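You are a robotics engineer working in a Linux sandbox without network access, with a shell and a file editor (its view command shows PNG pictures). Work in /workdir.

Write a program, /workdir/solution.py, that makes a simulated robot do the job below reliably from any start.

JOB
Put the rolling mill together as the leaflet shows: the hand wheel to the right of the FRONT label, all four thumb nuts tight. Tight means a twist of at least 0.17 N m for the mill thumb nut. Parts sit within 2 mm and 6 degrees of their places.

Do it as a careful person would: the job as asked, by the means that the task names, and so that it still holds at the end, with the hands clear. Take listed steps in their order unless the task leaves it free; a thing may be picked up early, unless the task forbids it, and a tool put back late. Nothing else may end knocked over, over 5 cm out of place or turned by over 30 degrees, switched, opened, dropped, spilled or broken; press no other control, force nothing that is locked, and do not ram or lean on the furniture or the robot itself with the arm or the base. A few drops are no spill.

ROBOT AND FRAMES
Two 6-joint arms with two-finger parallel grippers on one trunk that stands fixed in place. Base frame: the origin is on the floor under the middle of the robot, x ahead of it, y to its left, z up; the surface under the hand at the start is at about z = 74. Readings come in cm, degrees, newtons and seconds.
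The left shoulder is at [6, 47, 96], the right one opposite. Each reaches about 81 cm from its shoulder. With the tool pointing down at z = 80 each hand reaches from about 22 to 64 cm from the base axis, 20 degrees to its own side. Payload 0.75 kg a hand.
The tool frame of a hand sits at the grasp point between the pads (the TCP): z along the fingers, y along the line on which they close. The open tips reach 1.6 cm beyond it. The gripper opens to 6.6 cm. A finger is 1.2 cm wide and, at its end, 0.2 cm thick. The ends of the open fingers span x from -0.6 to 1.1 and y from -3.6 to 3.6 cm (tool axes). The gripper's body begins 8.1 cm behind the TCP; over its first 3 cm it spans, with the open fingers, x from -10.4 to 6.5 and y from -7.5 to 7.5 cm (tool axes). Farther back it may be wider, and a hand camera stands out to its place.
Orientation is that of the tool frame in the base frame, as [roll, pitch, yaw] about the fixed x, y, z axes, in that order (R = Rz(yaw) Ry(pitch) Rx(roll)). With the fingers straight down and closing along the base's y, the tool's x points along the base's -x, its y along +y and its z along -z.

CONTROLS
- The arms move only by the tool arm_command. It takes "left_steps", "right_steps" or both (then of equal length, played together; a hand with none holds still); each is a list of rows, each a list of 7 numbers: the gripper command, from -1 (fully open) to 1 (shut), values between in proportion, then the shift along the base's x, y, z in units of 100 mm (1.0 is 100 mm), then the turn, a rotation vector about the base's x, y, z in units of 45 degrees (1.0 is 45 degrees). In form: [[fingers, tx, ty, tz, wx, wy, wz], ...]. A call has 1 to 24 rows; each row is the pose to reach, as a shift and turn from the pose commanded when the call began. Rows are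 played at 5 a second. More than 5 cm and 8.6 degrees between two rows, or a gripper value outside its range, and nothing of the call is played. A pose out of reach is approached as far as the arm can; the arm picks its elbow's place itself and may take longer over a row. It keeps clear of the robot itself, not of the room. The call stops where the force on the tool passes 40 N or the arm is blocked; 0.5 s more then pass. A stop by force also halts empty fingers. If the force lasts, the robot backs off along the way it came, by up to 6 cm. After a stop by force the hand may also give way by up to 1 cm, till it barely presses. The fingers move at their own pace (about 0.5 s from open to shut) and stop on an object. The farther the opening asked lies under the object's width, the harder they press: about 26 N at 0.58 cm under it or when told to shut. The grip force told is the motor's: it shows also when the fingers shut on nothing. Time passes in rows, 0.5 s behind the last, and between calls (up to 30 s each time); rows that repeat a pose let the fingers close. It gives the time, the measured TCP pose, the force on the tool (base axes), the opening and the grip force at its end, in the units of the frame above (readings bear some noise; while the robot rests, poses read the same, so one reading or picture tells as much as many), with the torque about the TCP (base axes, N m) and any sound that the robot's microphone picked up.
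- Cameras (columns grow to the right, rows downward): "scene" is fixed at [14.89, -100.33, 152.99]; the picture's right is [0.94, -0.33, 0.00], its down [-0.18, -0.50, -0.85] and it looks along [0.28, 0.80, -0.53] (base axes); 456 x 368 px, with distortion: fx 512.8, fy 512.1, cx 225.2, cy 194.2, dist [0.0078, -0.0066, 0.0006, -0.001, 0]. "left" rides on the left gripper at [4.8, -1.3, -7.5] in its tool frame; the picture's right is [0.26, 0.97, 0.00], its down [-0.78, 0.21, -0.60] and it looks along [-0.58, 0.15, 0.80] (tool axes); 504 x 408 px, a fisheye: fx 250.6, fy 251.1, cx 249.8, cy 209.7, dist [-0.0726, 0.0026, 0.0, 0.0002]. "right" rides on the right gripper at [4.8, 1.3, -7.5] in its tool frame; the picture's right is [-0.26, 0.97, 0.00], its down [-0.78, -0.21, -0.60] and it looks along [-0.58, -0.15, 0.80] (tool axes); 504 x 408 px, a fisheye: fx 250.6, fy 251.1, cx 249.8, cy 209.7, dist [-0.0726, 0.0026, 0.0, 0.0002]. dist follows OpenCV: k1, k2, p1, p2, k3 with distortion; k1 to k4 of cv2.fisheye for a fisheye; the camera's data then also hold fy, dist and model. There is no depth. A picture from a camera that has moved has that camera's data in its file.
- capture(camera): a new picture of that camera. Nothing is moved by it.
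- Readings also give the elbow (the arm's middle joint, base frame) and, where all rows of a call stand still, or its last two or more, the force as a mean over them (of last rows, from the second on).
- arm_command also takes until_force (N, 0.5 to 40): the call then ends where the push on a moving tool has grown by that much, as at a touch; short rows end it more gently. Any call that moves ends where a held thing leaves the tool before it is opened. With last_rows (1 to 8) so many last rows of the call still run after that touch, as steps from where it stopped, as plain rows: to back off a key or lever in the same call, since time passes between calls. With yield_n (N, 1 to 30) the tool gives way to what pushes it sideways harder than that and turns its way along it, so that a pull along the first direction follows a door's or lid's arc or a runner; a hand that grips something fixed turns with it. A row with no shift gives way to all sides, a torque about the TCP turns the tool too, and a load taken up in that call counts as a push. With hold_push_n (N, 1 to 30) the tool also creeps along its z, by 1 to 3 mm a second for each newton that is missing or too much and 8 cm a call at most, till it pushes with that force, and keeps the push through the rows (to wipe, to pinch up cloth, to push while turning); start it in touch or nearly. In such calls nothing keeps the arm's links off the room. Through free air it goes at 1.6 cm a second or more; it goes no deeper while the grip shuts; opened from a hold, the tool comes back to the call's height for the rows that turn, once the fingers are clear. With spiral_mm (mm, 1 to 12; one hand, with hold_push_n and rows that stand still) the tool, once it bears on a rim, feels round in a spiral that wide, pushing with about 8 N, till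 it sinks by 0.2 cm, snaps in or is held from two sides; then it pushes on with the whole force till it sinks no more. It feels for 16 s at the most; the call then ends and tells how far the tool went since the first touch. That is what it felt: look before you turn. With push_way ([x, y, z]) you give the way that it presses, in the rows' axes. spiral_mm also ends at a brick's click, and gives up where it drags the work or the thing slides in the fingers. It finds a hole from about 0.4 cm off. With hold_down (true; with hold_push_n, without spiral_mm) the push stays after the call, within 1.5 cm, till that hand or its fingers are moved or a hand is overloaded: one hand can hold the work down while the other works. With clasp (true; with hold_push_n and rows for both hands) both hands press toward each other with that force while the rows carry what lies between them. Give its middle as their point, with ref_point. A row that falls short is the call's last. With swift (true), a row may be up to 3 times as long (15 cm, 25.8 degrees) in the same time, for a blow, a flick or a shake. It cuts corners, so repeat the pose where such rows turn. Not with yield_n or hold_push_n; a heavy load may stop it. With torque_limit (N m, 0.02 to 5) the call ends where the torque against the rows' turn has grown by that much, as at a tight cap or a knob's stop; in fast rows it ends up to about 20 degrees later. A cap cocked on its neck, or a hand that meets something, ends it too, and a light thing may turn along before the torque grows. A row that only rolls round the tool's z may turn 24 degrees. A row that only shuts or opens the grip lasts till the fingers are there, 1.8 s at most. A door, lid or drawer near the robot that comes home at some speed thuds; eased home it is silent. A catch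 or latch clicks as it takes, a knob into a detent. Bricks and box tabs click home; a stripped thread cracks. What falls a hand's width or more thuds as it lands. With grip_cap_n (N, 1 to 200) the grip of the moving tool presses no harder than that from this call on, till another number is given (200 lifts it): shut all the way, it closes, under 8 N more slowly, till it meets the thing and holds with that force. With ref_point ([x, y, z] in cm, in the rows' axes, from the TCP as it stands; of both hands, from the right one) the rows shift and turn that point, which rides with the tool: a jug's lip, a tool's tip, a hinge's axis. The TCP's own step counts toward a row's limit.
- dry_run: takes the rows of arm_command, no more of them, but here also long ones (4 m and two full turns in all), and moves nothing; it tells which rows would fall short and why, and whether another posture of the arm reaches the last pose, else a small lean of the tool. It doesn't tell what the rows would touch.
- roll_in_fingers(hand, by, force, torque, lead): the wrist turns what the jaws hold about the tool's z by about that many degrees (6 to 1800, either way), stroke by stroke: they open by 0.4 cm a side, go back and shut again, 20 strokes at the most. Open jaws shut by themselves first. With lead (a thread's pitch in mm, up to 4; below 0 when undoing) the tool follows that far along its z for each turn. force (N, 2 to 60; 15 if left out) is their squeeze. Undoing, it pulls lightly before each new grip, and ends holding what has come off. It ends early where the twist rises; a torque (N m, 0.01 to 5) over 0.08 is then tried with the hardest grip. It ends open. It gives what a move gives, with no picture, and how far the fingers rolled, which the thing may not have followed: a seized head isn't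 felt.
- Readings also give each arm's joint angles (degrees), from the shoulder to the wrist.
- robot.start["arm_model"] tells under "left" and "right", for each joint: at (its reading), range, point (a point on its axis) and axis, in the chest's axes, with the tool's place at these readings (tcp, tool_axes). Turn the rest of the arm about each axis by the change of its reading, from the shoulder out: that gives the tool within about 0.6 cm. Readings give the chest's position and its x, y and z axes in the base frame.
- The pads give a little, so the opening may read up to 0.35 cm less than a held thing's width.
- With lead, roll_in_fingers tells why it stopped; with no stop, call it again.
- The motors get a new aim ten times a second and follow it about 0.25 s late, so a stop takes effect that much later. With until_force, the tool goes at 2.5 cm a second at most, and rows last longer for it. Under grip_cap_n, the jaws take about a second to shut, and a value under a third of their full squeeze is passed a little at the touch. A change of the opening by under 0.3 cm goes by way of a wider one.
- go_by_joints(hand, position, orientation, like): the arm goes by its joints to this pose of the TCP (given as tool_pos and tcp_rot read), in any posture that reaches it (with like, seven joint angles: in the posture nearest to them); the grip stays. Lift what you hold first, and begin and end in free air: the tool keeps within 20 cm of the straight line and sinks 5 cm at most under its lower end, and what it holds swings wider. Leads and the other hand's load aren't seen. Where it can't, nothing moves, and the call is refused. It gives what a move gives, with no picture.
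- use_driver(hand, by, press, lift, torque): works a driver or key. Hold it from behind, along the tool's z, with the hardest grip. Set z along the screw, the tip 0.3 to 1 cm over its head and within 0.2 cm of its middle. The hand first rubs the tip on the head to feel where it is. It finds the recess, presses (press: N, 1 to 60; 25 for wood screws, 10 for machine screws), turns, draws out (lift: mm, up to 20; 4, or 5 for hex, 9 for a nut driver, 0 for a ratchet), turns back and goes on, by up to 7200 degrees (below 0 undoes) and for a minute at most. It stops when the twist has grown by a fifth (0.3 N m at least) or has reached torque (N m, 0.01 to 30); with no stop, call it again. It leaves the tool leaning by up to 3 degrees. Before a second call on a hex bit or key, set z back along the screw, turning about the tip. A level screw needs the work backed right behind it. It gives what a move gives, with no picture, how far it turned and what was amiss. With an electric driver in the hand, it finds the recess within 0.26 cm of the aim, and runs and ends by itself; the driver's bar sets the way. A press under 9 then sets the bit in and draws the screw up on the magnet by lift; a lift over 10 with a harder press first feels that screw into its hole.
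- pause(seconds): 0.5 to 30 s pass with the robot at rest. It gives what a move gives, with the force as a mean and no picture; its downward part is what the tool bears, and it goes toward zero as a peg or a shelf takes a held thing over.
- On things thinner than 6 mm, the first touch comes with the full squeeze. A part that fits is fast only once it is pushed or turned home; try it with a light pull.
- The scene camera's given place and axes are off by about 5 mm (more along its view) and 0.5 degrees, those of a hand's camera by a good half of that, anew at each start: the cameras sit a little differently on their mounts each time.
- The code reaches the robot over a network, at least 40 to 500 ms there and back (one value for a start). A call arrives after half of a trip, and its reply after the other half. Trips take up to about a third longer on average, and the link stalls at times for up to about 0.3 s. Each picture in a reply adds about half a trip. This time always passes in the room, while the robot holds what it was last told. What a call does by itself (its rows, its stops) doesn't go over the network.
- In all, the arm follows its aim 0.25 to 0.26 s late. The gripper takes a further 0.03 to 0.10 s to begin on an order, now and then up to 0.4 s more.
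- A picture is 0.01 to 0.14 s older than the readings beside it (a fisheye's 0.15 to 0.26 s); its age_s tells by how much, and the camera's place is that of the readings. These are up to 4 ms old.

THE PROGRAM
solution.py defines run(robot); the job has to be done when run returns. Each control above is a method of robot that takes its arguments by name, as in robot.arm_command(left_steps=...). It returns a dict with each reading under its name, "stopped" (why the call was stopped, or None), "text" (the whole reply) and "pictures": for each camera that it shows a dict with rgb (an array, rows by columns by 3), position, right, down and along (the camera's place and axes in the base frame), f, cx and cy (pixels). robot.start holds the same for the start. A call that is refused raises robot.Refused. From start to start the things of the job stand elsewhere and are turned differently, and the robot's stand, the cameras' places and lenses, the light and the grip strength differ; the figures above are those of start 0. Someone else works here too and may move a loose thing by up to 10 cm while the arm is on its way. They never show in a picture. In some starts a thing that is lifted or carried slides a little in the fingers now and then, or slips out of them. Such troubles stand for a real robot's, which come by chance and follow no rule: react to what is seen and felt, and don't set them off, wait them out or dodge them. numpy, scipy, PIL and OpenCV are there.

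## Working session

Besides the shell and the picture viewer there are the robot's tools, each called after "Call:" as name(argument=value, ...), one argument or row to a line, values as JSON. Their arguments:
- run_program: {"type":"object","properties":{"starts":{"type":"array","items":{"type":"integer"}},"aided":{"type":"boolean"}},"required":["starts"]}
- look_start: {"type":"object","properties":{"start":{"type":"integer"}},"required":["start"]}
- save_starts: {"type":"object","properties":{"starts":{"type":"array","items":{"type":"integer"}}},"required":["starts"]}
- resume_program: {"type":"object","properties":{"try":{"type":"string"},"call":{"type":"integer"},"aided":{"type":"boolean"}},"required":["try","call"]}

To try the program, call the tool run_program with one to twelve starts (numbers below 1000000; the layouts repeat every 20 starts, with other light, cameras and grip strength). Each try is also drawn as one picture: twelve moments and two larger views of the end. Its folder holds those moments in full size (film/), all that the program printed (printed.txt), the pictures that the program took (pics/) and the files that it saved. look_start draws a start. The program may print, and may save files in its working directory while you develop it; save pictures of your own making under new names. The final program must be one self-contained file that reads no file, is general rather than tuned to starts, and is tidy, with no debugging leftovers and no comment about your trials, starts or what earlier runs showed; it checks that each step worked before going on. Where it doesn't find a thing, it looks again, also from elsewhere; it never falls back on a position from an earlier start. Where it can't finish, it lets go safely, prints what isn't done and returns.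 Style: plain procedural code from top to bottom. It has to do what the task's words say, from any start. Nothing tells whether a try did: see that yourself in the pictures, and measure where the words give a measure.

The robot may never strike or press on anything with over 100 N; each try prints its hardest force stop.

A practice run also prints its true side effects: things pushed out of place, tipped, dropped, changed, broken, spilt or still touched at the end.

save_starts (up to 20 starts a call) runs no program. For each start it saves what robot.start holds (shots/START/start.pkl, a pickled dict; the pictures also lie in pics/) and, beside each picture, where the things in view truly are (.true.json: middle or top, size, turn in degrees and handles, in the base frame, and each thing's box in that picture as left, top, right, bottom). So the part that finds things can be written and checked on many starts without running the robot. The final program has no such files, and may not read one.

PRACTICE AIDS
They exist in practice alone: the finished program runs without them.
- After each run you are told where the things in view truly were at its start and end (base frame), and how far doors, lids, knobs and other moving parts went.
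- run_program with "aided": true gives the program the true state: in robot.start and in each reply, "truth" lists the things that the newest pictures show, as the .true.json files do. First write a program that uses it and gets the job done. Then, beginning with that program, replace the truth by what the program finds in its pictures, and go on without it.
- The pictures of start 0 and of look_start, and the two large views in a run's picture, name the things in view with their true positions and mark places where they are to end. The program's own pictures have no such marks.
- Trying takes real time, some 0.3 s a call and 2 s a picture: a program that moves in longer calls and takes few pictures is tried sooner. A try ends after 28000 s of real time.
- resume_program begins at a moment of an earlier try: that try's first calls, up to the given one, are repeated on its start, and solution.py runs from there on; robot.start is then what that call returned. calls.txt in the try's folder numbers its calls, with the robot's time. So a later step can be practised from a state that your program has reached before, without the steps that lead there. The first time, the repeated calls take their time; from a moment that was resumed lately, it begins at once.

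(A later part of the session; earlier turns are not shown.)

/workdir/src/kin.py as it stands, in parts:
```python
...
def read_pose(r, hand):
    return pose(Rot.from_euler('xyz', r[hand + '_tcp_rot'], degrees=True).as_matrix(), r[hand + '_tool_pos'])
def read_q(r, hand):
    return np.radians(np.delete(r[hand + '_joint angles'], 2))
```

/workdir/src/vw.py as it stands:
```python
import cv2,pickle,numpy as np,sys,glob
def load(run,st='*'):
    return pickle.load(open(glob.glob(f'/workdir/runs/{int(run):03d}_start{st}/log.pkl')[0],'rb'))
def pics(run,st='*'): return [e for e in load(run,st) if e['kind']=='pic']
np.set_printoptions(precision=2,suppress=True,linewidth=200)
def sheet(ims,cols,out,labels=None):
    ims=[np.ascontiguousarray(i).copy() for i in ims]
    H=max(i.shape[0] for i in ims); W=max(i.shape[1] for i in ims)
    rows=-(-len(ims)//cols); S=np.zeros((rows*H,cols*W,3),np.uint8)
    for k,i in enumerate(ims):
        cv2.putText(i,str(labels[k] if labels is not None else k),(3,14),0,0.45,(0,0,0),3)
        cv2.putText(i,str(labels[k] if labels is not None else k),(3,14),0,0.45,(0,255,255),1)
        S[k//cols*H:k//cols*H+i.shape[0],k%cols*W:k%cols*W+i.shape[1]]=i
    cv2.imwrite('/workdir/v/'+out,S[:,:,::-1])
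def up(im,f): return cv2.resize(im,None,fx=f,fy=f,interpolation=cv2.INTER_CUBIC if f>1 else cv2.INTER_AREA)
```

```bash
cd /workdir/src; cat > p1_geometry.py <<'E'
"""Assembles the rolling mill. Lengths are in cm, angles in radians unless named otherwise.

A pose is a 4 x 4 matrix. The mill's own frame has its origin under the middle of the base plate,
x from the FRONT label to the back and y along the rollers, away from the hand wheel.
"""
import cv2
import numpy as np
from scipy.spatial import ConvexHull
from scipy.spatial.transform import Rotation

# ---------------------------------------------------------------- geometry and kinematics

DEG = np.pi / 180
X, Y, Z = np.eye(3)
SIDE = {'left': -1.0, 'right': 1.0}
OTHER = {'left': 'right', 'right': 'left'}
SHOULDER = {'left': np.array([6.0, 47.0, 96.0]), 'right': np.array([6.0, -47.0, 96.0])}
UPPER_ARM, FOREARM, HAND, CRANK = 30.58, 29.98, 19.98, 11.31 * DEG
JOINT_LOW = np.array([-170, -100, 24, -150, -100, -172]) * DEG
JOINT_HIGH = np.array([170, 68, 170, 150, 123, 172]) * DEG


def unit(v):
    return v / (np.linalg.norm(v, axis=-1, keepdims=True) + 1e-12)


def length(v):
    return np.linalg.norm(v, axis=-1)


def turn(w):
    """Rotation matrix of a rotation vector."""
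    return cv2.Rodrigues(np.array(w, float))[0]


def turn_of(R):
    return Rotation.from_matrix(R).as_rotvec()


def turn_onto(a, b):
    """Shortest rotation that takes direction a to direction b."""
    axis = np.cross(a, b)
    return turn(unit(axis) * np.arctan2(length(axis), np.dot(a, b)))


def pose(p=(0, 0, 0), R=np.eye(3)):
    T = np.eye(4)
    T[:3, :3], T[:3, 3] = R, p
    return T


def spun(w):
    return pose(R=turn(w))


def inv(T):
    return pose(-T[:3, :3].T @ T[:3, 3], T[:3, :3].T)


def apply(T, points):
    return np.asarray(points, float) @ T[:3, :3].T + T[:3, 3]


def step_of(T):
    return np.r_[T[:3, 3], turn_of(T[:3, :3])]


def stepped(T, step):
    return T @ pose(step[:3], turn(step[3:]))


def heading(v):
    return np.arctan2(v[1], v[0])


def tilt_of(T):
    return np.arccos(np.clip(T[2, 2], -1, 1))


def links(hand, q):
    """Elbow, wrist, the six joint axes and the tool pose at the joint angles q."""
    side, R, axes = SIDE[hand], np.eye(3), []
    for axis, angle in zip((side * Z, Y, Y, side * Z, Y, side * Z), q):
        axes.append(R @ axis)
        R = R @ turn(axis * angle)
        if len(axes) == 2:
            elbow = SHOULDER[hand] + UPPER_ARM * R @ turn(Y * CRANK)[:, 2]
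    wrist = elbow + FOREARM * side * axes[3]
    return elbow, wrist, np.array(axes), pose(wrist + HAND * R[:, 2], R)


def forward(hand, q):
    return links(hand, q)[3]


def joints_for(hand, T):
    """Joint angles for a tool pose, elbow up. Out of reach the elbow comes out straight."""
    w = T[:3, 3] - HAND * T[:3, 2] - SHOULDER[hand]
    c = np.clip((w @ w - UPPER_ARM ** 2 - FOREARM ** 2) / (2 * UPPER_ARM * FOREARM), -1, 1)
    bend = np.arccos(c)
    rise = np.arctan2(np.hypot(w[0], w[1]), w[2]) - np.arctan2(FOREARM * np.sin(bend), UPPER_ARM + FOREARM * c)
    M = (turn(Z * heading(w)) @ turn(Y * (rise + bend))).T @ T[:3, :3]
    side = SIDE[hand]
    return np.array([side * heading(w), rise - CRANK, bend + CRANK, side * heading(M[:, 2]),
                     np.arccos(np.clip(M[2, 2], -1, 1)), side * np.arctan2(M[2, 1], -M[2, 0])])


def project(lens, points):
    """Pixels of points given in a camera's axes."""
    x, y, z = points[..., 0], points[..., 1], points[..., 2]
    k = lens['dist']
    if lens['model'] == 'fisheye':
        r = np.hypot(x, y) + 1e-9
        a = np.arctan2(r, z)
        s = a * (1 + a * a * (k[0] + a * a * (k[1] + a * a * (k[2] + a * a * k[3])))) / r
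    else:
        z = np.maximum(z, 1.0)
        rr = np.minimum((x * x + y * y) / (z * z), 1.5)
        s = (1 + rr * (k[0] + rr * k[1])) / z
    return np.stack([lens['f'] * s * x + lens['cx'], lens['fy'] * s * y + lens['cy']], -1)


def rays(lens, pixels):
    """Unit directions, in a camera's axes, through pixels."""
    pixels = np.asarray(pixels, float)
    x, y = (pixels[..., 0] - lens['cx']) / lens['f'], (pixels[..., 1] - lens['cy']) / lens['fy']
    k = lens['dist']
    a = d = np.hypot(x, y) + 1e-9
    for _ in range(10):
        aa = np.minimum(a * a, 2.5)
        a = d / (1 + aa * (k[0] + aa * (k[1] + (aa * (k[2] + aa * k[3]) if lens['model'] == 'fisheye' else 0))))
    if lens['model'] != 'fisheye':
        a = np.arctan(a)
    return np.stack([np.sin(a) * x / d, np.sin(a) * y / d, np.cos(a)], -1)


E
cat > p2_shapes.py <<'E'
# ---------------------------------------------------------------- shapes of the parts
# A shape is a table of edge samples and a list of convex solids, each given by its corners.
# Columns of a sample: core point, tangent, the two face normals, rounding radius, paint.

GREEN, BLUE, BRONZE, BRASS, RED, IRON, STEEL, ANY = range(8)


def samples(points, tangents, first, second, rounding, paint):
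    points, tangents, first, second = np.broadcast_arrays(points, tangents, first, second)
    inset = (first + second) / (1 + np.sum(first * second, -1, keepdims=True))
    return np.c_[points - rounding * inset, tangents, first, second, np.tile([rounding, paint], (len(points), 1))]


def edge(a, b, first, second, rounding, paint, spacing=0.22):
    a, b = np.array(a, float), np.array(b, float)
    count = max(1, round(length(b - a) / spacing - 0.513))
    along = (np.arange(count)[:, None] + 0.75) / (count + 0.5)
    return samples(a + along * (b - a), unit(b - a), first, second, rounding, paint)


def ring(x, y, z, radius, facing, rounding, paint, bore=False):
    """Rim of a round end face that looks up (facing 1) or down (-1), or of a bore in it."""
    a = np.linspace(0, 2 * np.pi, max(12, round(26.1 * radius)), endpoint=False)
    out = np.c_[np.cos(a), np.sin(a), 0 * a]
    return samples(radius * out + [x, y, z], np.cross(Z, out), facing * Z, -out if bore else out, rounding, paint)


def barrel(x, y, low, high, radius, paint):
    """The two outlines of an upright cylinder."""
    return np.vstack([edge((x, y, a), (x, y, b), 0 * Z, 0 * Z, radius, paint) for a, b in ((low, high), (high, low))])


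def outline(corners, z, facing, rounding, paint, spacing=0.22):
    """Rim of a level face along corners that run counterclockwise."""
    corners = np.c_[corners, np.full(len(corners), z)]
    return np.vstack([edge(a, b, facing * Z, unit(np.cross(b - a, Z)), rounding, paint, spacing)
                      for a, b in zip(corners, corners[1:])])


def uprights(corners, low, high, rounding, paint, spacing=0.22):
    """The upright edges at the convex corners of a counterclockwise polygon."""
    corners = np.c_[corners, np.zeros(len(corners))]
    out = unit(np.cross(np.roll(corners, -1, 0) - corners, Z))
    return np.vstack([edge(c + low * Z, c + high * Z, m, n, rounding, paint, spacing)
                      for c, m, n in zip(corners, np.roll(out, 1, 0), out) if np.cross(m, n)[2] > 0.1])


def plate(corners, low, high, rounding, paint, spacing=0.22):
    closed = np.vstack([corners, corners[:1]])
    return np.vstack([outline(closed, high, 1, rounding, paint, spacing),
                      outline(closed, low, -1, rounding, paint, spacing),
                      uprights(corners, low, high, rounding, paint, spacing)])


def moved(T, table):
    R = T[:3, :3].T
    return np.c_[apply(T, table[:, :3]), table[:, 3:6] @ R, table[:, 6:9] @ R, table[:, 9:12] @ R, table[:, 12:]]


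def oblong(xs, ys):
    return np.array([(min(xs), min(ys)), (max(xs), min(ys)), (max(xs), max(ys)), (min(xs), max(ys))])


def letter_h(x, y, notch_x, notch_y):
    half = np.array([(x, -y), (x, -notch_y), (notch_x, -notch_y), (notch_x, notch_y), (x, notch_y), (x, y)])
    return np.vstack([half, -half])


def box(xs, ys, zs):
    return np.array([(x, y, z) for x in xs for y in ys for z in zs], float)


def drum(x, y, low, high, radius):
    return np.array([(x + radius * np.cos(a), y + radius * np.sin(a), z)
                     for a in np.linspace(0, 2 * np.pi, 6 if radius < 0.5 else 12, endpoint=False) for z in (low, high)])


def faces_of(corners):
    return np.unique(ConvexHull(corners).equations.round(4), axis=0)


def shape(edges, solids):
    return {'edges': np.vstack(edges), 'solids': solids, 'faces': [faces_of(s) for s in solids]}


E
cat > p2b_dev.py <<'E'
CORNERS = ((1, -1), (1, 1), (-1, -1), (-1, 1))
def frame_shape(bx=6.25,by=7.5,bz=1.2,x0=1.35,x1=5.4,y0=3.25,y1=5.25,top=10.7,floor=3.5,sx=4.3,sy=4.25,sr=.25,st=12.7,r=.1,rb=.15):
    edges = [plate(oblong((-bx, bx), (-by, by)), 0, bz, rb, GREEN, 0.6)]
    solids = [box((-bx, bx), (-by, by), (0, bz))]
    for i, j in CORNERS:
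        post = oblong((i * x0, i * x1), (j * y0, j * y1))
        rising = uprights(post, bz, top, r, GREEN, 0.5)
        edges += [outline(np.vstack([post, post[:1]]), top, 1, r, GREEN, 0.3),
                  rising[(abs(rising[:, 0]) > 3) | (rising[:, 2] > 3.71)],
                  barrel(i * sx, j * sy, top, st, sr, STEEL), ring(i * sx, j * sy, st, sr, 1, .08, STEEL),
                  edge((-x0, j * (y0, y1)[i > 0], floor), (x0, j * (y0, y1)[i > 0], floor), Z, i * j * Y, r, GREEN, 0.4)]
        solids += [box((i * x0, i * x1), (j * y0, j * y1), (0, top)), drum(i * sx, j * sy, top, st, sr)]
    solids += [box((-x0, x0), (j * y0, j * y1), (0, floor)) for j in (-1, 1)]
    return shape(edges, solids)
def block_shape(paint, grooves, h, x=1.7,y=1.25,nx=1.3,ny=1.05,gr=.72,go=0.0,r=.04):
    plan = letter_h(x, y, nx, ny)
    edges = [uprights(plan, -h / 2, h / 2, r, paint)]
    for facing in (1, -1):
        z = facing * h / 2
        if facing not in grooves:
            edges.append(outline(np.vstack([plan, plan[:1]]), z, facing, r, paint))
            continue
        half = np.vstack([(gr, -y), plan[:6], (gr, y), (gr, -y)])
        edges += [outline(s * half, z, facing, r, paint) for s in (1, -1)]
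        a = np.linspace(0.2, np.pi - 0.2, 9)
        out = np.c_[np.cos(a), 0 * a, -facing * np.sin(a)]
        edges += [samples(gr * out + [0, s * y, z+facing*go], np.cross(Y, out), s * Y, -out, r, paint) for s in (1, -1)]
    web = [f * (h / 2 - gr * (f in grooves)) for f in (-1, 1)]
    solids = [box((-gr, gr), (-y, y), web)] + [box((s * gr, s * nx), (-y, y), (-h / 2, h / 2)) for s in (1, -1)]
    solids += [box((i * nx, i * x), (j * ny, j * y), (-h / 2, h / 2)) for i, j in CORNERS]
    return shape(edges, solids)
def bronze_shape(h=1.6,x=1.7,y=1.25,nx=1.3,ny=1.05,gr=.72,go=0.0,r=.04): return block_shape(BRONZE,(1,),h,x,y,nx,ny,gr,go,r)
def double_shape(h=3.1,x=1.7,y=1.25,nx=1.3,ny=1.05,gr=.72,go=0.0,r=.04): return block_shape(BRASS,(1,-1),h,x,y,nx,ny,gr,go,r)
def cap_shape(h=2.4,x=1.7,y=1.25,nx=1.3,ny=1.05,gr=.72,go=0.0,r=.04): return block_shape(BLUE,(-1,),h,x,y,nx,ny,gr,go,r)
E
cat > p3_fit.py <<'E'
# ---------------------------------------------------------------- fitting shapes to pictures

def finger_solids(gap, margin=0.0):
    """The two fingers as convex solids in the tool frame."""
    blade = [(0.87, 0, 1.5), (-0.12, 0, 1.5), (0.87, 0.21, 1.5), (-0.12, 0.21, 1.5), (-2.72, 0.73, -5.7),
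             (-2.72, 2.65, -5.7), (1.95, 0.55, -3.9), (1.95, 2.55, -3.9), (-2.05, 2.55, -3.9), (2.0, 0.73, -5.7),
             (2.0, 2.65, -5.7)]
    heel = [(x, y, z) for x, z in ((1.8, -3.8), (2.65, -4.6), (2.8, -5.2), (2.6, -5.8), (2.0, -8.1), (-2.2, -8.1))
            for y in (0.15 - 0.1 * z, 2.67)]
    parts = [p + margin * np.sign(p - p.mean(0)) * [1, 0.5, 1] for p in (np.array(blade), np.array(heel))]
    return [(p + [0, gap / 2, 0]) * [1, s, 1] for p in parts for s in (1, -1)]


def faces_in(T, faces):
    return [f @ inv(T) for f in faces]


def hidden(points, faces):
    """Which points (camera axes) have one of the convex solids between them and the camera."""
    planes = np.vstack(faces).astype(np.float32)
    first = np.cumsum([0] + [len(f) for f in faces[:-1]])
    rate = planes[:, :3] @ points.T.astype(np.float32)
    cross = -planes[:, 3:] / np.where(rate == 0, 1e-9, rate)
    enter = np.maximum.reduceat(np.where(rate < 0, cross, 0), first)
    leave = np.minimum.reduceat(np.where(rate >= 0, cross, 1), first)
    return (np.minimum(leave, 1) - np.maximum(enter, 0) > 0.002).any(0)


def cross_rows(a, b):
    return a[:, [1, 2, 0]] * b[:, [2, 0, 1]] - a[:, [2, 0, 1]] * b[:, [1, 2, 0]]


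def visible_edges(view, form, T, screens):
    """Edge samples of a shape at T (camera axes) that the view shows, with their pixels and outward normals."""
    e = form['edges']
    sight = unit(e[:, :3] - inv(T)[:3, 3])
    first, second = np.sum(e[:, 6:9] * sight, 1), np.sum(e[:, 9:12] * sight, 1)
    between = unit(e[:, 6:9] + e[:, 9:12])
    across = cross_rows(e[:, 3:6], sight)
    keep = (np.minimum(first, second) <= 0) & (length(across) > 0.2)
    across = unit(across) * np.where(np.sum(across * between, 1) < 0, -1, 1)[:, None]
    crease = np.maximum(first, second) < -0.05
    out = np.where(crease[:, None], between, across)
    points = e[:, :3] + e[:, 12:13] * out
    seen = apply(T, points)
    pixels = project(view['lens'], seen)
    column, row = np.clip(pixels.round().astype(int), 0, np.array(view['clear'].shape[::-1]) - 1).T
    keep = np.flatnonzero(keep & view['clear'][row, column])
    own = faces_in(T, form['faces'])
    keep = keep[~hidden(apply(T, points[keep] + (0.03 + 0.5 * np.minimum(e[keep, 12:13], 0.1)) * out[keep]), own + screens)]
    along = project(view['lens'], seen[keep] + 0.01 * e[keep, 3:6] @ T[:3, :3].T) - pixels[keep]
    normals = unit(along[:, ::-1] * [1, -1])
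    beside = seen[keep] + 0.012 * length(seen[keep])[:, None] * across[keep] @ T[:3, :3].T
    normals *= np.sign(np.sum(normals * (project(view['lens'], beside) - pixels[keep]), 1, keepdims=True))
    return {'points': points[keep], 'pixels': pixels[keep], 'normals': normals, 'paint': e[keep, 13].astype(int),
            'crease': crease[keep], 'rim': ~crease[keep] & ~hidden(4 * beside, own),
            'weight': np.minimum(1, 10 * length(along)), 'index': keep, 'out': out[keep]}


def read_pixels(image, pixels):
    return cv2.remap(image, pixels.astype(np.float32), None, cv2.INTER_LINEAR, borderMode=cv2.BORDER_REPLICATE)


def edge_candidates(view, edges, reach):
    """For each edge sample: offsets along its normal where the picture has an edge, and how well each suits."""
    offsets = np.arange(-reach - 2, reach + 3.0)
    normals = edges['normals'][:, None]
    line = edges['pixels'][:, None] + offsets[:, None] * normals
    gx, gy = read_pixels(view['gx'], line), read_pixels(view['gy'], line)
    across = length(gx * normals[..., :1] + gy * normals[..., 1:])
    along = length(gy * normals[..., :1] - gx * normals[..., 1:])[:, 2:-2]
    before, here, after = across[:, 1:-3], across[:, 2:-2], across[:, 3:-1]
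    where = offsets[2:-2] + np.clip(0.5 * (after - before) / np.maximum(2 * here - before - after, 1e-6), -0.5, 0.5)
    floor = read_pixels(view['floor'], line[:, 2:-2])
    strength = (here >= before) * (here > after) * here ** 2 / (here ** 2 + floor ** 2 + 2 * along ** 2)
    for paint in np.unique(edges['paint']):
        if paint < STEEL:
            rows = edges['paint'] == paint
            share = read_pixels(paint_map(view, paint), line[rows])
            inside, outside = np.maximum(share[:, :-4], share[:, 1:-3]), share[:, 4:]
            suits = np.where(edges['rim'][rows, None], inside * (1 - 0.8 * outside), np.maximum(inside, outside))
            strength[rows] *= 0.15 + 0.85 * suits
    return where, strength


def edge_rates(lens, T, points, normals):
    """Pixels of the points, and how far a step of the shape in its own axes moves each along its normal."""
    seen = apply(T, points)
    pixels = project(lens, seen)
    shift = np.sum((project(lens, seen[:, None] + 1e-3 * T[:3, :3].T) - pixels[:, None]) * normals[:, None], 2) * 1e3
    return pixels, np.c_[shift, cross_rows(points, shift)]


def fit(view, form, guess, slack, screens=(), reaches=(6, 3, 2), start=None):
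    """Fits a shape's edges to a view. guess is its pose in camera axes, slack the covariance of that guess.

    Returns the pose, the share of its edges that the picture bears out, their number and the covariance."""
    T, prior = guess if start is None else start, np.linalg.inv(slack)
    result = {'pose': T, 'score': 0.0, 'count': 0.0, 'slack': slack}
    for reach in reaches:
        edges = visible_edges(view, form, T, view['fingers'] + list(screens))
        if len(edges['points']) < 8:
            return result
        where, strength = edge_candidates(view, edges, reach + 1)
        for spread in np.array([0.6, 0.45, 0.35]) * reach:
            pixels, J = edge_rates(view['lens'], T, edges['points'], edges['normals'])
            miss = where - np.sum((pixels - edges['pixels']) * edges['normals'], 1)[:, None]
            pull = strength * np.exp(-0.5 * (miss / spread) ** 2)
            weight = edges['weight'] * pull.max(1) / max(spread, 0.7) ** 2
            miss = np.sum(pull ** 2 * miss, 1) / (np.sum(pull ** 2, 1) + 1e-12)
            H = J.T @ (J * weight[:, None]) + prior
            T = stepped(T, np.linalg.solve(H, J.T @ (weight * miss) - prior @ step_of(inv(guess) @ T)))
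        count = edges['weight'].sum()
        result = {'pose': T, 'score': edges['weight'] @ pull.max(1) / (count + 3), 'count': count,
                  'slack': np.linalg.inv(H), 'edges': edges, 'miss': miss + np.sum((pixels - edges['pixels']) * edges['normals'], 1), 'pull': pull.max(1)}
    return result


def slack_of(shift, angle):
    return np.diag(np.r_[np.broadcast_to(shift, 3), np.broadcast_to(angle, 3) * DEG] ** 2)


E
cat > p3a_dev.py <<'E'
OPPONENT = np.float32([[0.3, 0.5, 0.2], [0.9, -0.9, 0], [0.4, 0.4, -0.8]])
def paint_map(view, paint):
    if paint not in view['paints']:
        r,g,b=np.log(view['soft']+8).transpose(2,0,1)
        sg=lambda x:1/(1+np.exp(-np.clip(x,-20,20)))
        if paint==GREEN: m=sg((g-r+0.02)/.04)
        elif paint==BLUE: m=sg((b-r+0.1)/.06)
        elif paint==BRASS: m=np.maximum(sg((g-b-.65)/.08)*sg((.6-r+g)/.05),sg((g-5.45)/.03))
        elif paint in (BRONZE,RED): m=sg((r-g-.5)/.05)
        elif paint==IRON: m=sg((.3-abs(r-b))/.05)
        view['paints'][paint]=m.astype(np.float32)
    return view['paints'][paint]
def make_view(picture, eye, gap):
    rgb=picture['rgb'].astype(np.float32)
    soft=cv2.GaussianBlur(rgb,(0,0),0.7)
    o=cv2.transform(soft,OPPONENT)
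    lens={k:picture[k] for k in ('f','fy','cx','cy','dist','model')}
    H,W=rgb.shape[:2]; u,v=np.meshgrid(np.arange(W),np.arange(H))
    clear=(u>2)&(v>2)&(u<W-3)&(v<H-3)&(np.hypot(u-lens['cx'],v-lens['cy'])<246)&(rays(lens,np.dstack([u,v]))@eye[2,:3]>0.08)
    return dict(rgb=picture['rgb'],soft=soft,lens=lens,gx=cv2.Sobel(o,-1,1,0,scale=1/8),gy=cv2.Sobel(o,-1,0,1,scale=1/8),floor=1.5+.015*o[...,0],clear=clear,paints={},
        fingers=faces_in(inv(eye),[faces_of(s) for s in finger_solids(gap,0.08)]))
E
cat > dev.py <<'E'
from vw import *
for f in ('p1_geometry','p2_shapes','p2b_dev','p3a_dev','p3_fit'): exec(open(f'/workdir/src/{f}.py').read())
def read_pose(r,h): return pose(r[h+'_tool_pos'],Rotation.from_euler('xyz',r[h+'_tcp_rot'],degrees=True).as_matrix())
def read_q(r,h): return np.radians(np.delete(r[h+'_joint angles'],2))
def draw(view,fits,f=2,crop=None,size=None):
    if crop is not None:
        P=np.vstack([r['edges']['pixels'] for r in fits if 'edges' in r]+[np.zeros((0,2))])
        if len(P)==0: P=np.array([[0,0],[504,408.]])
        c=(P.min(0)+P.max(0))/2; rad=int(np.ptp(P,axis=0).max()/2+crop); o=(c-rad).astype(int); f=size/(2*rad)
        im=cv2.resize(cv2.getRectSubPix(view['rgb'],(2*rad,2*rad),tuple((o+rad-.5).tolist())),(size,size),interpolation=cv2.INTER_CUBIC)
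    else: im=up(view['rgb'],f); o=np.zeros(2)
    im=(255*(im/255.)**.75).astype(np.uint8)
    for r in fits:
        if 'edges' not in r: continue
        for p,w in zip(project(view['lens'],apply(r['pose'],r['edges']['points'])),r['pull']):
            cv2.circle(im,tuple((((p-o+.5)*f-.5)*8).astype(int).tolist()),8,(0,255,255) if w>.3 else (255,0,255),-1,cv2.LINE_AA,3)
    return im[::-1,::-1]
def refine(obs,maker,free,iters=4,slack=None):
    """obs: list of [view,T]; fits dims"""
    import inspect
    par={k:v.default for k,v in inspect.signature(maker).parameters.items()}
    for it in range(iters):
        form=maker(**par); forms=[]
        for k in free:
            for eps in (1e-4,-1e-4):
                e=maker(**{**par,k:par[k]+eps})['edges']
                if e.shape==form['edges'].shape: break
            forms.append((e-form['edges'])/eps)
        H=np.eye(len(free))*30; g=np.zeros(len(free)); sc=[]
        for o in obs:
            r=fit(o[0],form,o[1],slack_of(1,10),o[2] if len(o)>2 else (),reaches=(4,3) if it<2 else (2,2)); o[1]=r['pose']; sc.append(r['score'])
            if 'edges' not in r: continue
            e=r['edges']; px,J=edge_rates(o[0]['lens'],o[1],e['points'],e['normals'])
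            miss=r['miss']-((px-e['pixels'])*e['normals']).sum(1); w=r['pull']*e['weight']
            D=np.array([((d[e['index'],:3]+d[e['index'],12:13]*e['out'])*J[:,:3]).sum(1) for d in forms]).T
            D=D-J@np.linalg.solve(J.T@(J*w[:,None])+1e-3*np.eye(6),J.T@(D*w[:,None]))
            H+=D.T@(D*w[:,None]); g+=D.T@(w*miss)
        d=np.linalg.solve(H,g)*1.3
        for k,x in zip(free,d): par[k]+=x
    print(round(np.mean(sc),3),' '.join('%s=%.3f(%.3f)'%(k,par[k],s) for k,s in zip(free,np.sqrt(np.diag(np.linalg.inv(H))))))
    return par
E
cat > t1.py <<'E'
from dev import *
import time
EY=pickle.load(open('eyes.pkl','rb'))
form=frame_shape(); obs=[];meta=[]
for st in (39,25,47,114):
    L=load(7,st); F=pose(L[0]['F']+[0,0,74.8])
    for p in [e for e in L if e['kind']=='pic' and e['tag']=='frame']:
        h=p['h']; v=make_view(p['pic'],EY[st,h],6.6); T=inv(read_pose(p['r'],h)@EY[st,h])@F
        t=time.time()
        r=max([fit(v,form,T,slack_of(2,6),reaches=(16,10,6,3),start=spun(np.array(w)*.06)@T) for w in ([0,0,0],X,-X,Y,-Y)],key=lambda r:r['score'])
        meta.append((st,h,p['r'],F,r['pose'],r['score'])); 
        if len(meta)%3==0: obs.append([v,r['pose']])
    print(st,np.array([m[5] for m in meta[-32:]]),time.time()-t)
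pickle.dump(meta,open('m1.pkl','wb'))
par=refine(obs,frame_shape,'bx bz x0 x1 y0 y1 top floor sx sy sr st r rb'.split(),8)
form=frame_shape(**par)
sheet([draw(v,[fit(v,form,T,slack_of(1,5))],crop=10,size=600) for v,T in obs[::7][:6]],3,'a.png')
E
time python3 t1.py
```

```text
39 [0.65 0.62 0.66 0.59 0.61 0.56 0.6  0.53 0.57 0.57 0.68 0.64 0.57 0.6  0.54 0.45 0.6  0.6  0.6  0.61 0.66 0.72 0.62 0.62 0.64 0.66 0.56 0.64 0.59 0.63 0.63 0.62] 0.1598963737487793
25 [0.59 0.57 0.51 0.65 0.56 0.61 0.54 0.56 0.56 0.5  0.58 0.51 0.53 0.55 0.55 0.63 0.62 0.59 0.61 0.67 0.59 0.6  0.6  0.65 0.53 0.67 0.49 0.56 0.6  0.61 0.55 0.55] 0.18674015998840332
47 [0.62 0.54 0.68 0.57 0.64 0.57 0.59 0.56 0.61 0.6  0.67 0.55 0.55 0.54 0.51 0.62 0.54 0.59 0.57 0.62 0.55 0.64 0.53 0.57 0.59 0.58 0.49 0.5  0.59 0.53 0.64 0.56] 0.20951175689697266
114 [0.57 0.53 0.63 0.55 0.6  0.55 0.56 0.54 0.56 0.57 0.63 0.54 0.53 0.51 0.48 0.58 0.57 0.6  0.6  0.63 0.51 0.69 0.51 0.55 0.58 0.6  0.53 0.52 0.59 0.57 0.65 0.57] 0.37192654609680176
0.618 bx=6.266(0.011) bz=1.438(0.079) x0=1.404(0.007) x1=5.272(0.011) y0=3.353(0.008) y1=5.094(0.010) top=10.569(0.046) floor=3.346(0.048) sx=4.318(0.009) sy=4.220(0.008) sr=0.267(0.003) st=12.751(0.046) r=0.041(0.019) rb=0.399(0.077)
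real	1m2.643s
user	0m39.127s
sys	0m2.099s
```

View /workdir/v/a.png

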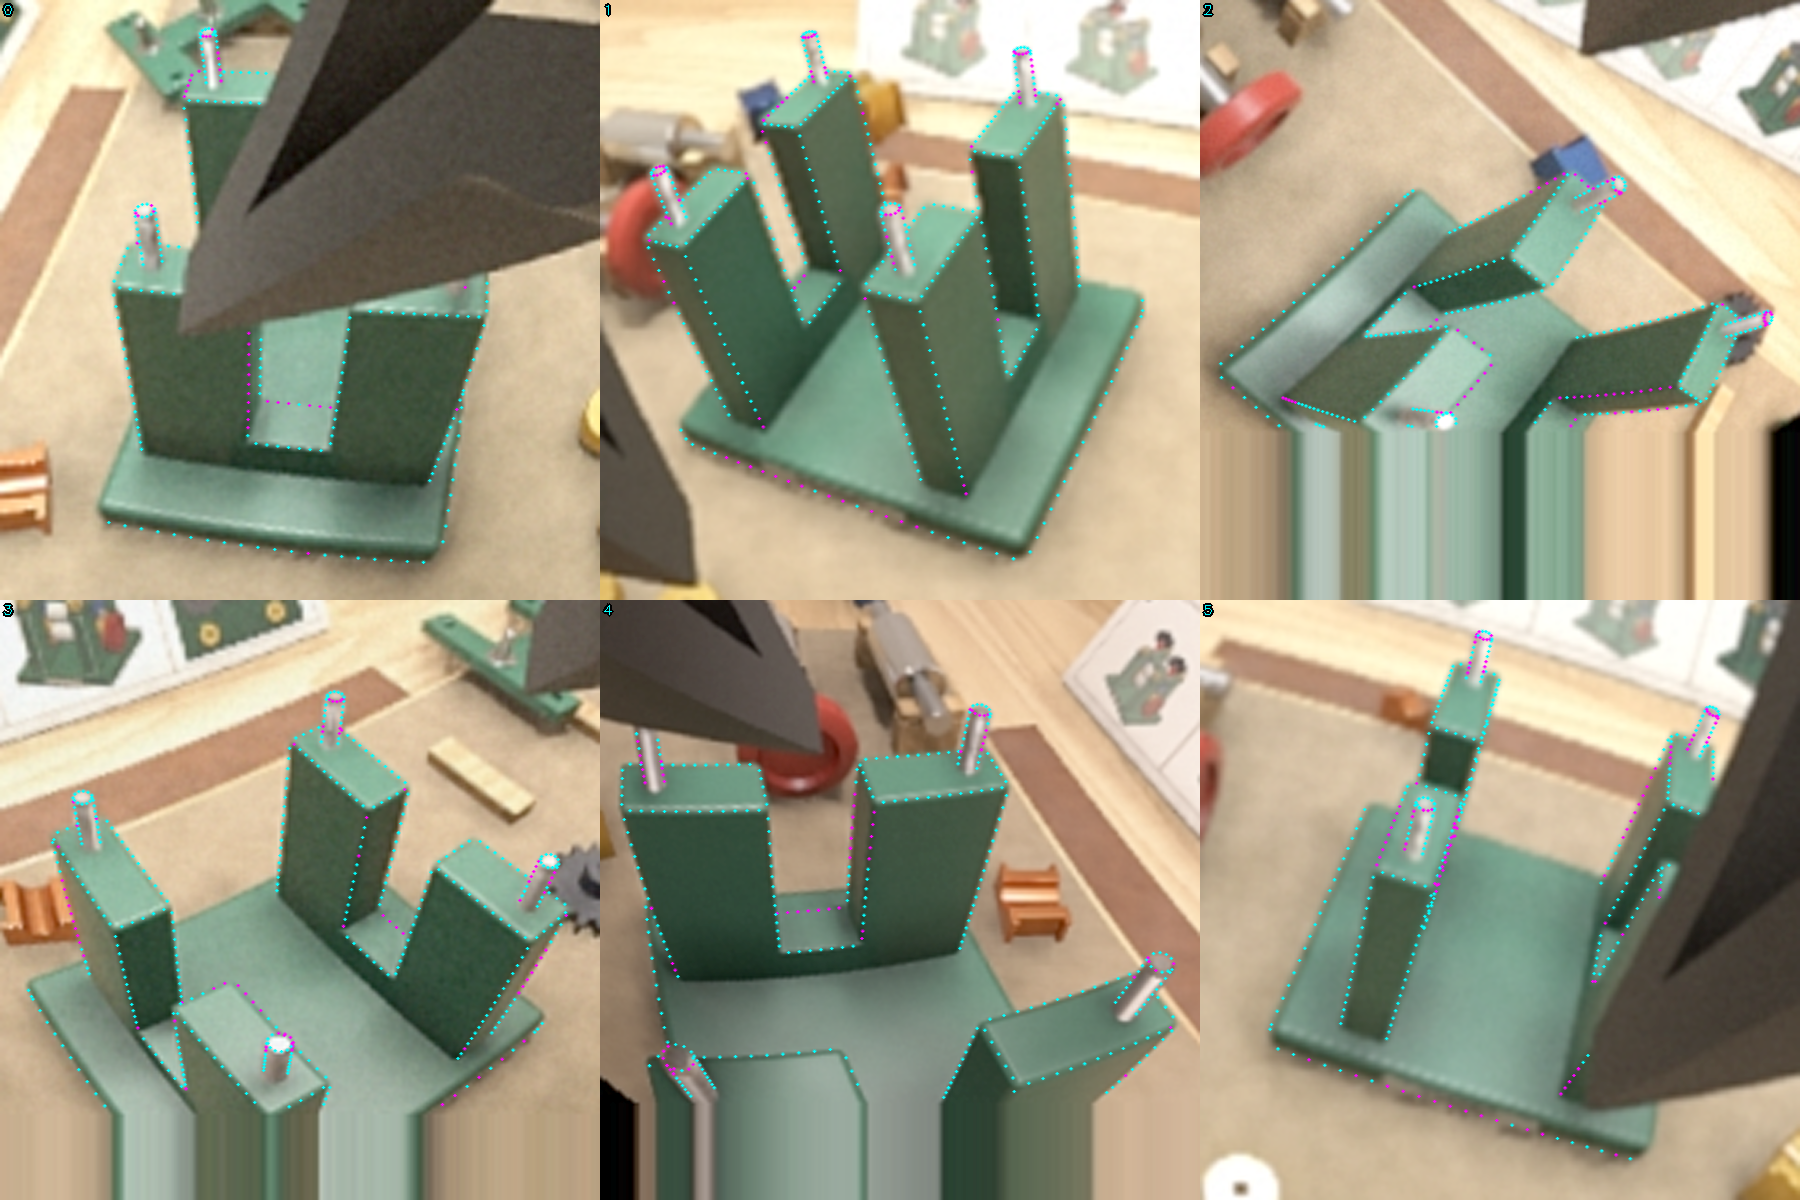

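```bash
cd /workdir/src; sed -i 's/^def frame_shape.*/def frame_shape(bx=6.25,by=7.5,bz=1.2,x0=1.4,x1=5.3,y0=3.3,y1=5.1,top=10.5,floor=3.3,sx=4.3,sy=4.2,sr=.28,st=12.7,r=.08,rb=.25):/' p2b_dev.py; cat > t2.py <<'E'
from dev import *
EY=pickle.load(open('eyes.pkl','rb')); meta=pickle.load(open('m1.pkl','rb')); form=frame_shape()
out=[];k=0
for st in (39,25,47,114):
    L=load(7,st)
    for i,p in enumerate(L):
        if p['kind']=='pic' and p['tag']=='frame':
            m=meta[k];k+=1;h=p['h']; v=make_view(p['pic'],EY[st,h],6.6); r=fit(v,form,m[4],slack_of(2,6),reaches=(4,2,2))
            out.append(dict(st=st,h=h,read=read_pose(p['r'],h),true=m[3]@inv(r['pose'])@inv(EY[st,h]),cmd=L[i-1]['cmd'],r=p['r'],score=r['score'],slack=r['slack'],obj=r['pose'],F=m[3]))
pickle.dump(out,open('m2.pkl','wb'))
E
python3 t2.py; cat > t3.py <<'E'
from dev import *
D=pickle.load(open('m2.pkl','rb'))
for st in (39,25,47,114):
  for h in SIDE:
    d=[e for e in D if e['st']==st and e['h']==h]
    E=np.array([np.r_[e['true'][:3,3]-e['read'][:3,3],turn_of(e['true'][:3,:3]@e['read'][:3,:3].T)/DEG] for e in d])
    Et=np.array([step_of(inv(e['read'])@e['true'])/[1,1,1,DEG,DEG,DEG] for e in d])
    print(st,h,'world',E.mean(0),E.std(0),'tool',Et.mean(0),Et.std(0))
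    if st==47 and h=='left':
        for e,a,b in zip(d,E,Et): print('   ',(joints_for(h,e['read'])/DEG).round(),a,b)
E
python3 t3.py
```

```text
39 left world [-0.05  0.3  -0.01 -2.53  2.51  3.53] [0.2  0.22 0.13 0.68 0.56 0.42] tool [ 0.17  0.21 -0.01  2.04  0.83 -3.94] [0.2  0.27 0.1  1.28 1.72 1.04]
39 right world [ 0.46 -0.65 -0.32 -1.6   1.24 -0.26] [0.12 0.07 0.11 0.19 0.14 0.13] tool [ 0.14 -0.64  0.2   0.34  1.55  0.31] [0.47 0.26 0.07 1.17 0.48 0.11]
25 left world [-0.04 -0.03  0.03 -0.01  0.01  0.38] [0.08 0.08 0.09 0.15 0.16 0.16] tool [-0.04 -0.05 -0.02 -0.05 -0.01 -0.4 ] [0.08 0.07 0.1  0.14 0.12 0.16]
25 right world [-0.22  0.34  0.05  0.27 -0.77 -2.95] [0.1  0.09 0.06 0.57 0.63 0.27] tool [-0.11  0.32  0.01  0.9  -0.56  2.79] [0.22 0.15 0.05 0.59 0.9  0.35]
47 left world [ 0.06  0.13 -0.1   1.05  0.33 -1.81] [0.07 0.06 0.12 0.29 0.29 0.13] tool [ 0.05  0.11  0.09 -0.01  0.76  1.91] [0.1  0.08 0.11 0.62 0.23 0.14]
    [41. 25. 69.  1. 81. 14.] [-0.04  0.2   0.09  0.86  0.64 -1.84] [ 0.12  0.16 -0.11 -0.34  1.01  1.84]
    [42. 30. 66.  1. 52. -8.] [ 0.15  0.14 -0.23  1.27 -0.2  -1.82] [0.13 0.19 0.2  0.14 0.72 2.1 ]
    [30. 26. 80.  1. 60. -1.] [ 0.07  0.2  -0.13  1.03  0.46 -1.94] [ 0.07  0.21  0.11 -0.18  0.95  2.02]
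    [50. 36. 51.  1. 78. -4.] [ 0.12  0.14 -0.16  0.97  0.25 -1.92] [0.09 0.18 0.14 0.16 0.93 1.95]
    [ 34.  13.  92.   2.  49. -37.] [ 0.07  0.14 -0.11  1.38  0.18 -1.91] [0.14 0.09 0.08 0.5  0.85 2.15]
    [ 45.  14. 102.   2.  33. -15.] [ 0.06  0.01 -0.16  1.39  0.03 -1.5 ] [0.06 0.04 0.15 0.22 1.01 1.76]
    [ 49.  36.  54.   1.  92. -55.] [ 0.    0.16 -0.02  0.5   0.87 -1.82] [ 0.16 -0.04  0.02  0.95  0.36  1.81]
    [34. 29. 74. -0. 55. 60.] [ 0.17  0.14 -0.19  1.28  0.32 -1.99] [-0.17  0.12  0.2  -0.89  0.42  2.18]
    [ 49.  10. 105.   2.  39. -41.] [ 0.03 -0.01 -0.15  1.31  0.11 -1.61] [ 0.04 -0.01  0.14  0.68  0.88  1.75]
    [ 52.  12. 105.   2.  41. -24.] [ 0.12  0.03 -0.08  1.19  0.34 -1.72] [0.03 0.11 0.09 0.68 1.01 1.73]
    [ 32.  39.  55.   1.  96. -41.] [-0.04  0.16  0.    0.42  0.74 -1.88] [0.16 0.01 0.02 0.37 0.86 1.84]
    [51. 28. 65. -0. 84. 56.] [-0.01  0.18  0.11  0.84  0.56 -1.75] [-0.01  0.17 -0.11 -0.83  0.56  1.75]
    [ 52.  27.  73.   1.  58. -31.] [ 0.08  0.1  -0.19  1.1   0.11 -1.87] [0.14 0.06 0.16 0.62 0.76 1.94]
    [50. 45. 46. -0. 61. 66.] [ 0.17  0.12 -0.25  1.38 -0.05 -1.7 ] [-0.15  0.18  0.23 -0.93  0.39  1.94]
    [47. 33. 68.  1. 60. 30.] [ 0.1   0.12 -0.18  1.07  0.31 -1.81] [-0.02  0.18  0.17 -0.45  0.91  1.87]
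    [48. 18. 87. -0. 72. 61.] [-0.01  0.18  0.11  0.82  0.64 -1.93] [-0.03  0.18 -0.11 -0.9   0.5   1.94]
47 right world [-0.42  0.67  0.33  0.21 -3.19  1.73] [0.12 0.15 0.18 0.59 0.24 0.26] tool [-0.16  0.61 -0.21  0.72 -1.88 -2.4 ] [0.51 0.28 0.12 1.61 1.03 0.46]
114 left world [-0.26 -0.6   0.18 -0.4  -2.24  0.08] [0.13 0.15 0.14 0.38 0.3  0.26] tool [-0.25 -0.47 -0.08 -0.83 -1.56  0.22] [0.42 0.19 0.1  1.25 0.75 0.44]
114 right world [ 0.05 -0.02 -0.13 -2.19 -1.68  3.63] [0.08 0.09 0.05 0.59 0.49 0.24] tool [ 0.01 -0.05  0.13  1.02  0.23 -4.36] [0.07 0.09 0.06 0.43 0.99 0.43]
```

```bash
cd /workdir/src; cat > t3.py <<'E'
from dev import *
D=pickle.load(open('m2.pkl','rb'))
def basis(h,T,mode,e):
    q=joints_for(h,T); el,wr,ax,_=links(h,q); p=T[:3,3]; cols=[]
    J=[np.r_[np.cross(a,p-o),a]*DEG for a,o in zip(ax,[SHOULDER[h]]*2+[el]+[wr]*3)]
    if 'j' in mode: cols+=[3*j for j in J]
    if 'b' in mode: cols+=[np.r_[a,0,0,0] for a in np.eye(3)]
    if 'B' in mode: cols+=[np.r_[np.cross(a,p-SHOULDER[h]),a]*DEG for a in np.eye(3)]
    if 't' in mode: cols+=[np.r_[a,0,0,0] for a in T[:3,:3].T]
    if 'T' in mode: cols+=[np.r_[0,0,0,a]*DEG for a in T[:3,:3].T]
    if 'f' in mode: cols+=[J[1]*np.hypot(*(wr-SHOULDER[h])[:2])/50,J[2]*np.sin(q[1]+q[2]),J[4]*np.sin(q[1]+q[2]+q[4])]
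    if 's' in mode:
        s=(joints_for(h,e['cmd'])-q)/DEG; cols+=[j*x*.3 for j,x in zip(J,s)]
    return np.array(cols).T
for mode in ('j','jb','jt','jtT','jbtT','jbBtT','jbtTf','jbtTs'):
  R=[];R2=[]
  for st in (39,25,47,114):
    for h in SIDE:
        d=[e for e in D if e['st']==st and e['h']==h]
        E=np.array([np.r_[e['true'][:3,3]-e['read'][:3,3],turn_of(e['true'][:3,:3]@e['read'][:3,:3].T)] for e in d])
        w=1/np.array([.05]*3+[.12*DEG]*3)
        A=np.array([basis(h,e['read'],mode,e) for e in d]); Aw=(A*w[:,None]); Ew=E*w
        def sol(ix):
            a=Aw[ix].reshape(-1,A.shape[2]); return np.linalg.solve(a.T@a+np.eye(A.shape[2]),a.T@Ew[ix].ravel())
        x=sol(np.arange(16)); R.append(E-A@x); R2+=[E[i]-A[i]@sol(np.arange(16)!=i) for i in range(16)]
        if mode=='jbtT': print('    ',st,h,x*([3]*6+[1]*9))
  print(mode,np.vstack(R).std(0)/[.1,.1,.1,DEG,DEG,DEG],np.vstack(R2).std(0)/[.1,.1,.1,DEG,DEG,DEG])
E
python3 t3.py
```

```text
j [0.87 1.11 0.76 0.16 0.18 0.13] [0.92 1.2  0.82 0.17 0.19 0.14]
jb [0.72 0.59 0.64 0.14 0.17 0.12] [0.81 0.7  0.71 0.15 0.19 0.13]
jt [0.75 1.05 0.8  0.16 0.18 0.13] [0.88 1.25 0.89 0.17 0.19 0.14]
jtT [0.75 1.04 0.78 0.16 0.17 0.12] [0.89 1.24 0.87 0.18 0.19 0.13]
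     39 left [-1.24  0.28 -0.54  3.67  1.21  0.96  0.08  0.33  0.02 -0.02  0.02  0.06 -0.03 -0.08 -0.11]
     39 right [-0.49  0.68 -0.84  0.12  2.33 -0.15  0.34 -0.04  0.24 -0.07  0.04  0.11 -0.02 -0.16 -0.02]
     25 left [-0.19  0.4  -0.45 -0.16  0.07  0.25 -0.27  0.01  0.04 -0.06 -0.08 -0.06  0.1  -0.05 -0.03]
     25 right [ 0.36  0.28  0.15 -1.52 -1.16  3.31 -0.49  0.1   0.4  -0.03  0.06  0.11 -0.01 -0.08  0.37]
     47 left [-0.14  0.5  -0.5   0.    1.04 -1.83  0.04 -0.01  0.31 -0.01 -0.    0.16  0.02 -0.05  0.2 ]
     47 right [ 0.65 -0.09  0.66 -2.2  -2.87 -0.7  -0.92  0.12  0.48 -0.06  0.    0.16 -0.18  0.03 -0.08]
     114 left [ 0.39  0.33 -0.19 -1.63 -2.01  0.77 -0.91 -0.14  0.35 -0.02  0.01  0.19  0.1  -0.06 -0.09]
     114 right [ 0.33  0.24  0.51 -1.86 -0.16 -2.89 -0.08  0.2   0.58 -0.04 -0.01  0.19 -0.18 -0.02 -0.32]
jbtT [0.61 0.5  0.66 0.13 0.16 0.12] [0.79 0.64 0.74 0.16 0.19 0.13]
jbBtT [0.6  0.48 0.6  0.13 0.13 0.12] [0.78 0.64 0.69 0.16 0.16 0.13]
jbtTf [0.6  0.5  0.63 0.13 0.15 0.12] [0.79 0.66 0.73 0.16 0.19 0.13]
jbtTs [0.57 0.49 0.62 0.13 0.15 0.12] [0.77 0.66 0.77 0.16 0.18 0.14]
```

```bash
cd /workdir/src
cat > t4.py <<'E'
from dev import *
for st in (39,25,47,114):
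  for h in SIDE:
    L=[e for e in load(7,st) if e['kind']=='move' and e['h']==h and 'tag' not in e]
    rows=[]
    for a,b in zip(L,L[1:]):
        if b['n']<4: continue
        q0=joints_for(h,a['cmd']);q=joints_for(h,b['cmd']);qr=read_q(b['r'],h)
        el,wr,ax,T=links(h,qr);p=T[:3,3]
        J=np.array([np.r_[np.cross(x,p-o)/100,x] for x,o in zip(ax,[SHOULDER[h]]*2+[el]+[wr]*3)])
        tau=J@np.r_[b['r'][h+'_force'],b['r'][h+'_wrist_torque']]
        com=wr+8*T[:3,2]
        g=[np.cross(x,com-o)[2] for x,o in zip(ax,[SHOULDER[h]]*2+[el]+[wr]*3)]
        rows.append([(q-q0)/DEG,(qr-q)/DEG,tau,g])
    d,e,tau,g=np.array(rows).transpose(1,0,2)
    s=f'{st} {h[0]} '
    for j in range(6):
        ok=abs(d[:,j])>2.5
        if ok.sum()>5:
            A=np.c_[np.ones(ok.sum()),np.sign(d[ok,j])]; x=np.linalg.lstsq(A,e[ok,j])[0]; s+='| %.2f %.2f ~%.2f '%(*x,(e[ok,j]-A@x).std())
        else: s+='| %.2f ~%.2f '%(e[:,j].mean(),e[:,j].std())
        A=np.c_[np.ones(len(e)),tau[:,j]]; x=np.linalg.lstsq(A,e[:,j])[0]; s+='[%.2f %.2f ~%.2f]'%(*x,(e[:,j]-A@x).std())
    print(s)
    if st==47 and h=='left': print(np.c_[d[:,1:3].round(),e[:,:3],tau[:,:3],g[:,1:3].round()])
E
python3 t4.py
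```

```text
39 l | -0.12 -0.17 ~0.28 [-0.12 0.42 ~0.34]| 0.08 -0.56 ~0.40 [0.53 -0.68 ~0.47]| 0.82 -0.75 ~0.84 [0.78 0.27 ~0.78]| 0.29 ~0.80 [0.27 1.98 ~0.76]| -0.17 -0.30 ~0.65 [-0.15 -0.21 ~0.57]| -0.34 0.43 ~0.65 [-0.30 -2.28 ~0.73]
39 r | -0.37 -0.22 ~0.30 [-0.45 0.36 ~0.35]| 0.92 -0.65 ~1.07 [1.17 -0.11 ~1.55]| -0.75 -0.03 ~2.15 [-1.23 -0.10 ~3.03]| 1.29 ~0.53 [1.30 -0.24 ~0.53]| 1.12 -0.27 ~1.72 [1.45 0.22 ~2.19]| -0.79 -0.07 ~0.38 [-0.79 0.69 ~0.37]
25 l | -0.36 -0.22 ~0.35 [-0.34 0.60 ~0.37]| 0.25 -0.47 ~0.40 [0.54 -0.43 ~0.49]| 0.58 -0.42 ~0.74 [0.53 0.13 ~0.71]| 1.02 ~0.81 [1.02 2.88 ~0.77]| 0.02 -0.22 ~0.63 [0.15 -0.09 ~0.67]| -0.93 0.13 ~0.89 [-0.87 -0.13 ~0.87]
25 r | -0.51 -0.27 ~0.33 [-0.53 0.83 ~0.34]| 0.41 -0.31 ~0.91 [0.47 0.13 ~0.95]| -0.75 0.10 ~1.57 [-0.51 -0.03 ~1.47]| 1.23 ~0.72 [1.20 -1.26 ~0.70]| 1.10 0.25 ~1.37 [1.10 0.12 ~1.34]| -0.89 -0.30 ~0.55 [-0.95 4.89 ~0.55]
47 l | -0.42 -0.17 ~0.39 [-0.37 0.72 ~0.34]| 0.42 -0.52 ~0.36 [0.53 -0.20 ~0.65]| 0.37 -0.33 ~0.62 [0.37 0.09 ~0.63]| 0.98 ~0.77 [0.97 -0.33 ~0.77]| 0.40 -0.20 ~0.75 [0.38 0.05 ~0.74]| -0.91 -0.15 ~0.91 [-0.87 1.30 ~0.88]
[[ 12.    -1.    -0.15  -0.77   1.24  -0.04   0.4    2.73 -48.   -27.  ]
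 [-25.    19.    -0.78   0.69  -0.04  -0.23  -0.34  -3.17 -40.   -29.  ]
 [ 17.   -26.    -0.27  -0.34   1.05   0.25   0.67   2.69 -49.   -31.  ]
 [  5.    -3.    -0.58  -0.17   1.04  -0.19   0.33   2.32 -54.   -34.  ]
 [ -5.    15.    -0.46   0.98   0.35  -0.09   0.13  -3.12 -49.   -31.  ]
 [ 11.   -29.    -0.35   0.25   0.44  -0.29   1.92   4.3  -55.   -32.  ]
 [-24.    42.    -0.83   1.31  -0.72   0.35   0.05  -2.96 -45.   -33.  ]
 [  2.     9.    -0.91  -0.35  -0.17  -0.1   -1.74  -1.42 -44.   -31.  ]
 [ 22.   -48.    -0.63   0.61  -0.31  -0.64   1.42   3.7  -52.   -30.  ]
 [ -8.    20.     0.22   1.08   0.59   0.22  -0.18  -3.68 -52.   -32.  ]
 [-18.    32.    -0.89   0.83  -0.31  -0.38  -0.01  -3.14 -42.   -30.  ]
 [  3.    -2.    -0.94  -0.48   0.65  -0.31   0.8    3.19 -42.   -30.  ]
 [ 27.   -49.    -0.56   0.41   0.1    0.06   1.73   4.3  -52.   -29.  ]
 [-12.    10.     0.03   1.07   0.5    0.19  -0.24  -3.76 -50.   -30.  ]
 [ -1.     9.    -0.81   1.55  -0.6   -0.36  -0.28  -3.46 -52.   -33.  ]
 [ 19.   -30.     0.49  -0.33   1.87   0.22   2.01   4.53 -59.   -34.  ]
 [-13.    24.     0.1    1.15   0.55   0.58  -0.55  -3.77 -53.   -32.  ]
 [-14.    19.    -0.13   0.36   0.96  -0.38  -0.24  -3.43 -44.   -29.  ]
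 [ -9.     8.    -0.38   0.99  -0.74   0.16   0.24  -2.17 -40.   -29.  ]]
47 r | -0.29 -0.21 ~0.32 [-0.28 0.38 ~0.35]| 0.54 -0.46 ~0.65 [0.50 0.03 ~0.89]| 0.16 -0.14 ~1.24 [0.23 0.08 ~1.15]| 0.88 ~0.76 [0.94 0.73 ~0.75]| 0.39 -0.53 ~0.96 [0.38 0.04 ~1.07]| -0.71 0.06 ~0.65 [-0.74 0.27 ~0.65]
114 l | -0.16 -0.24 ~0.35 [-0.18 0.72 ~0.34]| 0.30 -0.48 ~0.37 [0.40 -0.15 ~0.63]| 0.56 -0.26 ~0.60 [0.54 0.08 ~0.58]| 0.43 ~0.86 [0.44 -0.64 ~0.85]| 0.06 -0.07 ~0.43 [-0.02 0.01 ~0.48]| -0.37 -0.01 ~0.84 [-0.37 2.27 ~0.78]
114 r | -0.40 -0.12 ~0.35 [-0.33 0.70 ~0.30]| 0.36 -0.68 ~0.54 [0.52 -0.09 ~0.92]| 0.01 -0.60 ~0.99 [-0.07 0.23 ~0.93]| 1.08 ~0.72 [1.02 -0.93 ~0.71]| 0.85 -0.38 ~1.11 [0.83 -0.10 ~1.13]| -0.92 0.01 ~0.65 [-0.94 1.19 ~0.68]
```

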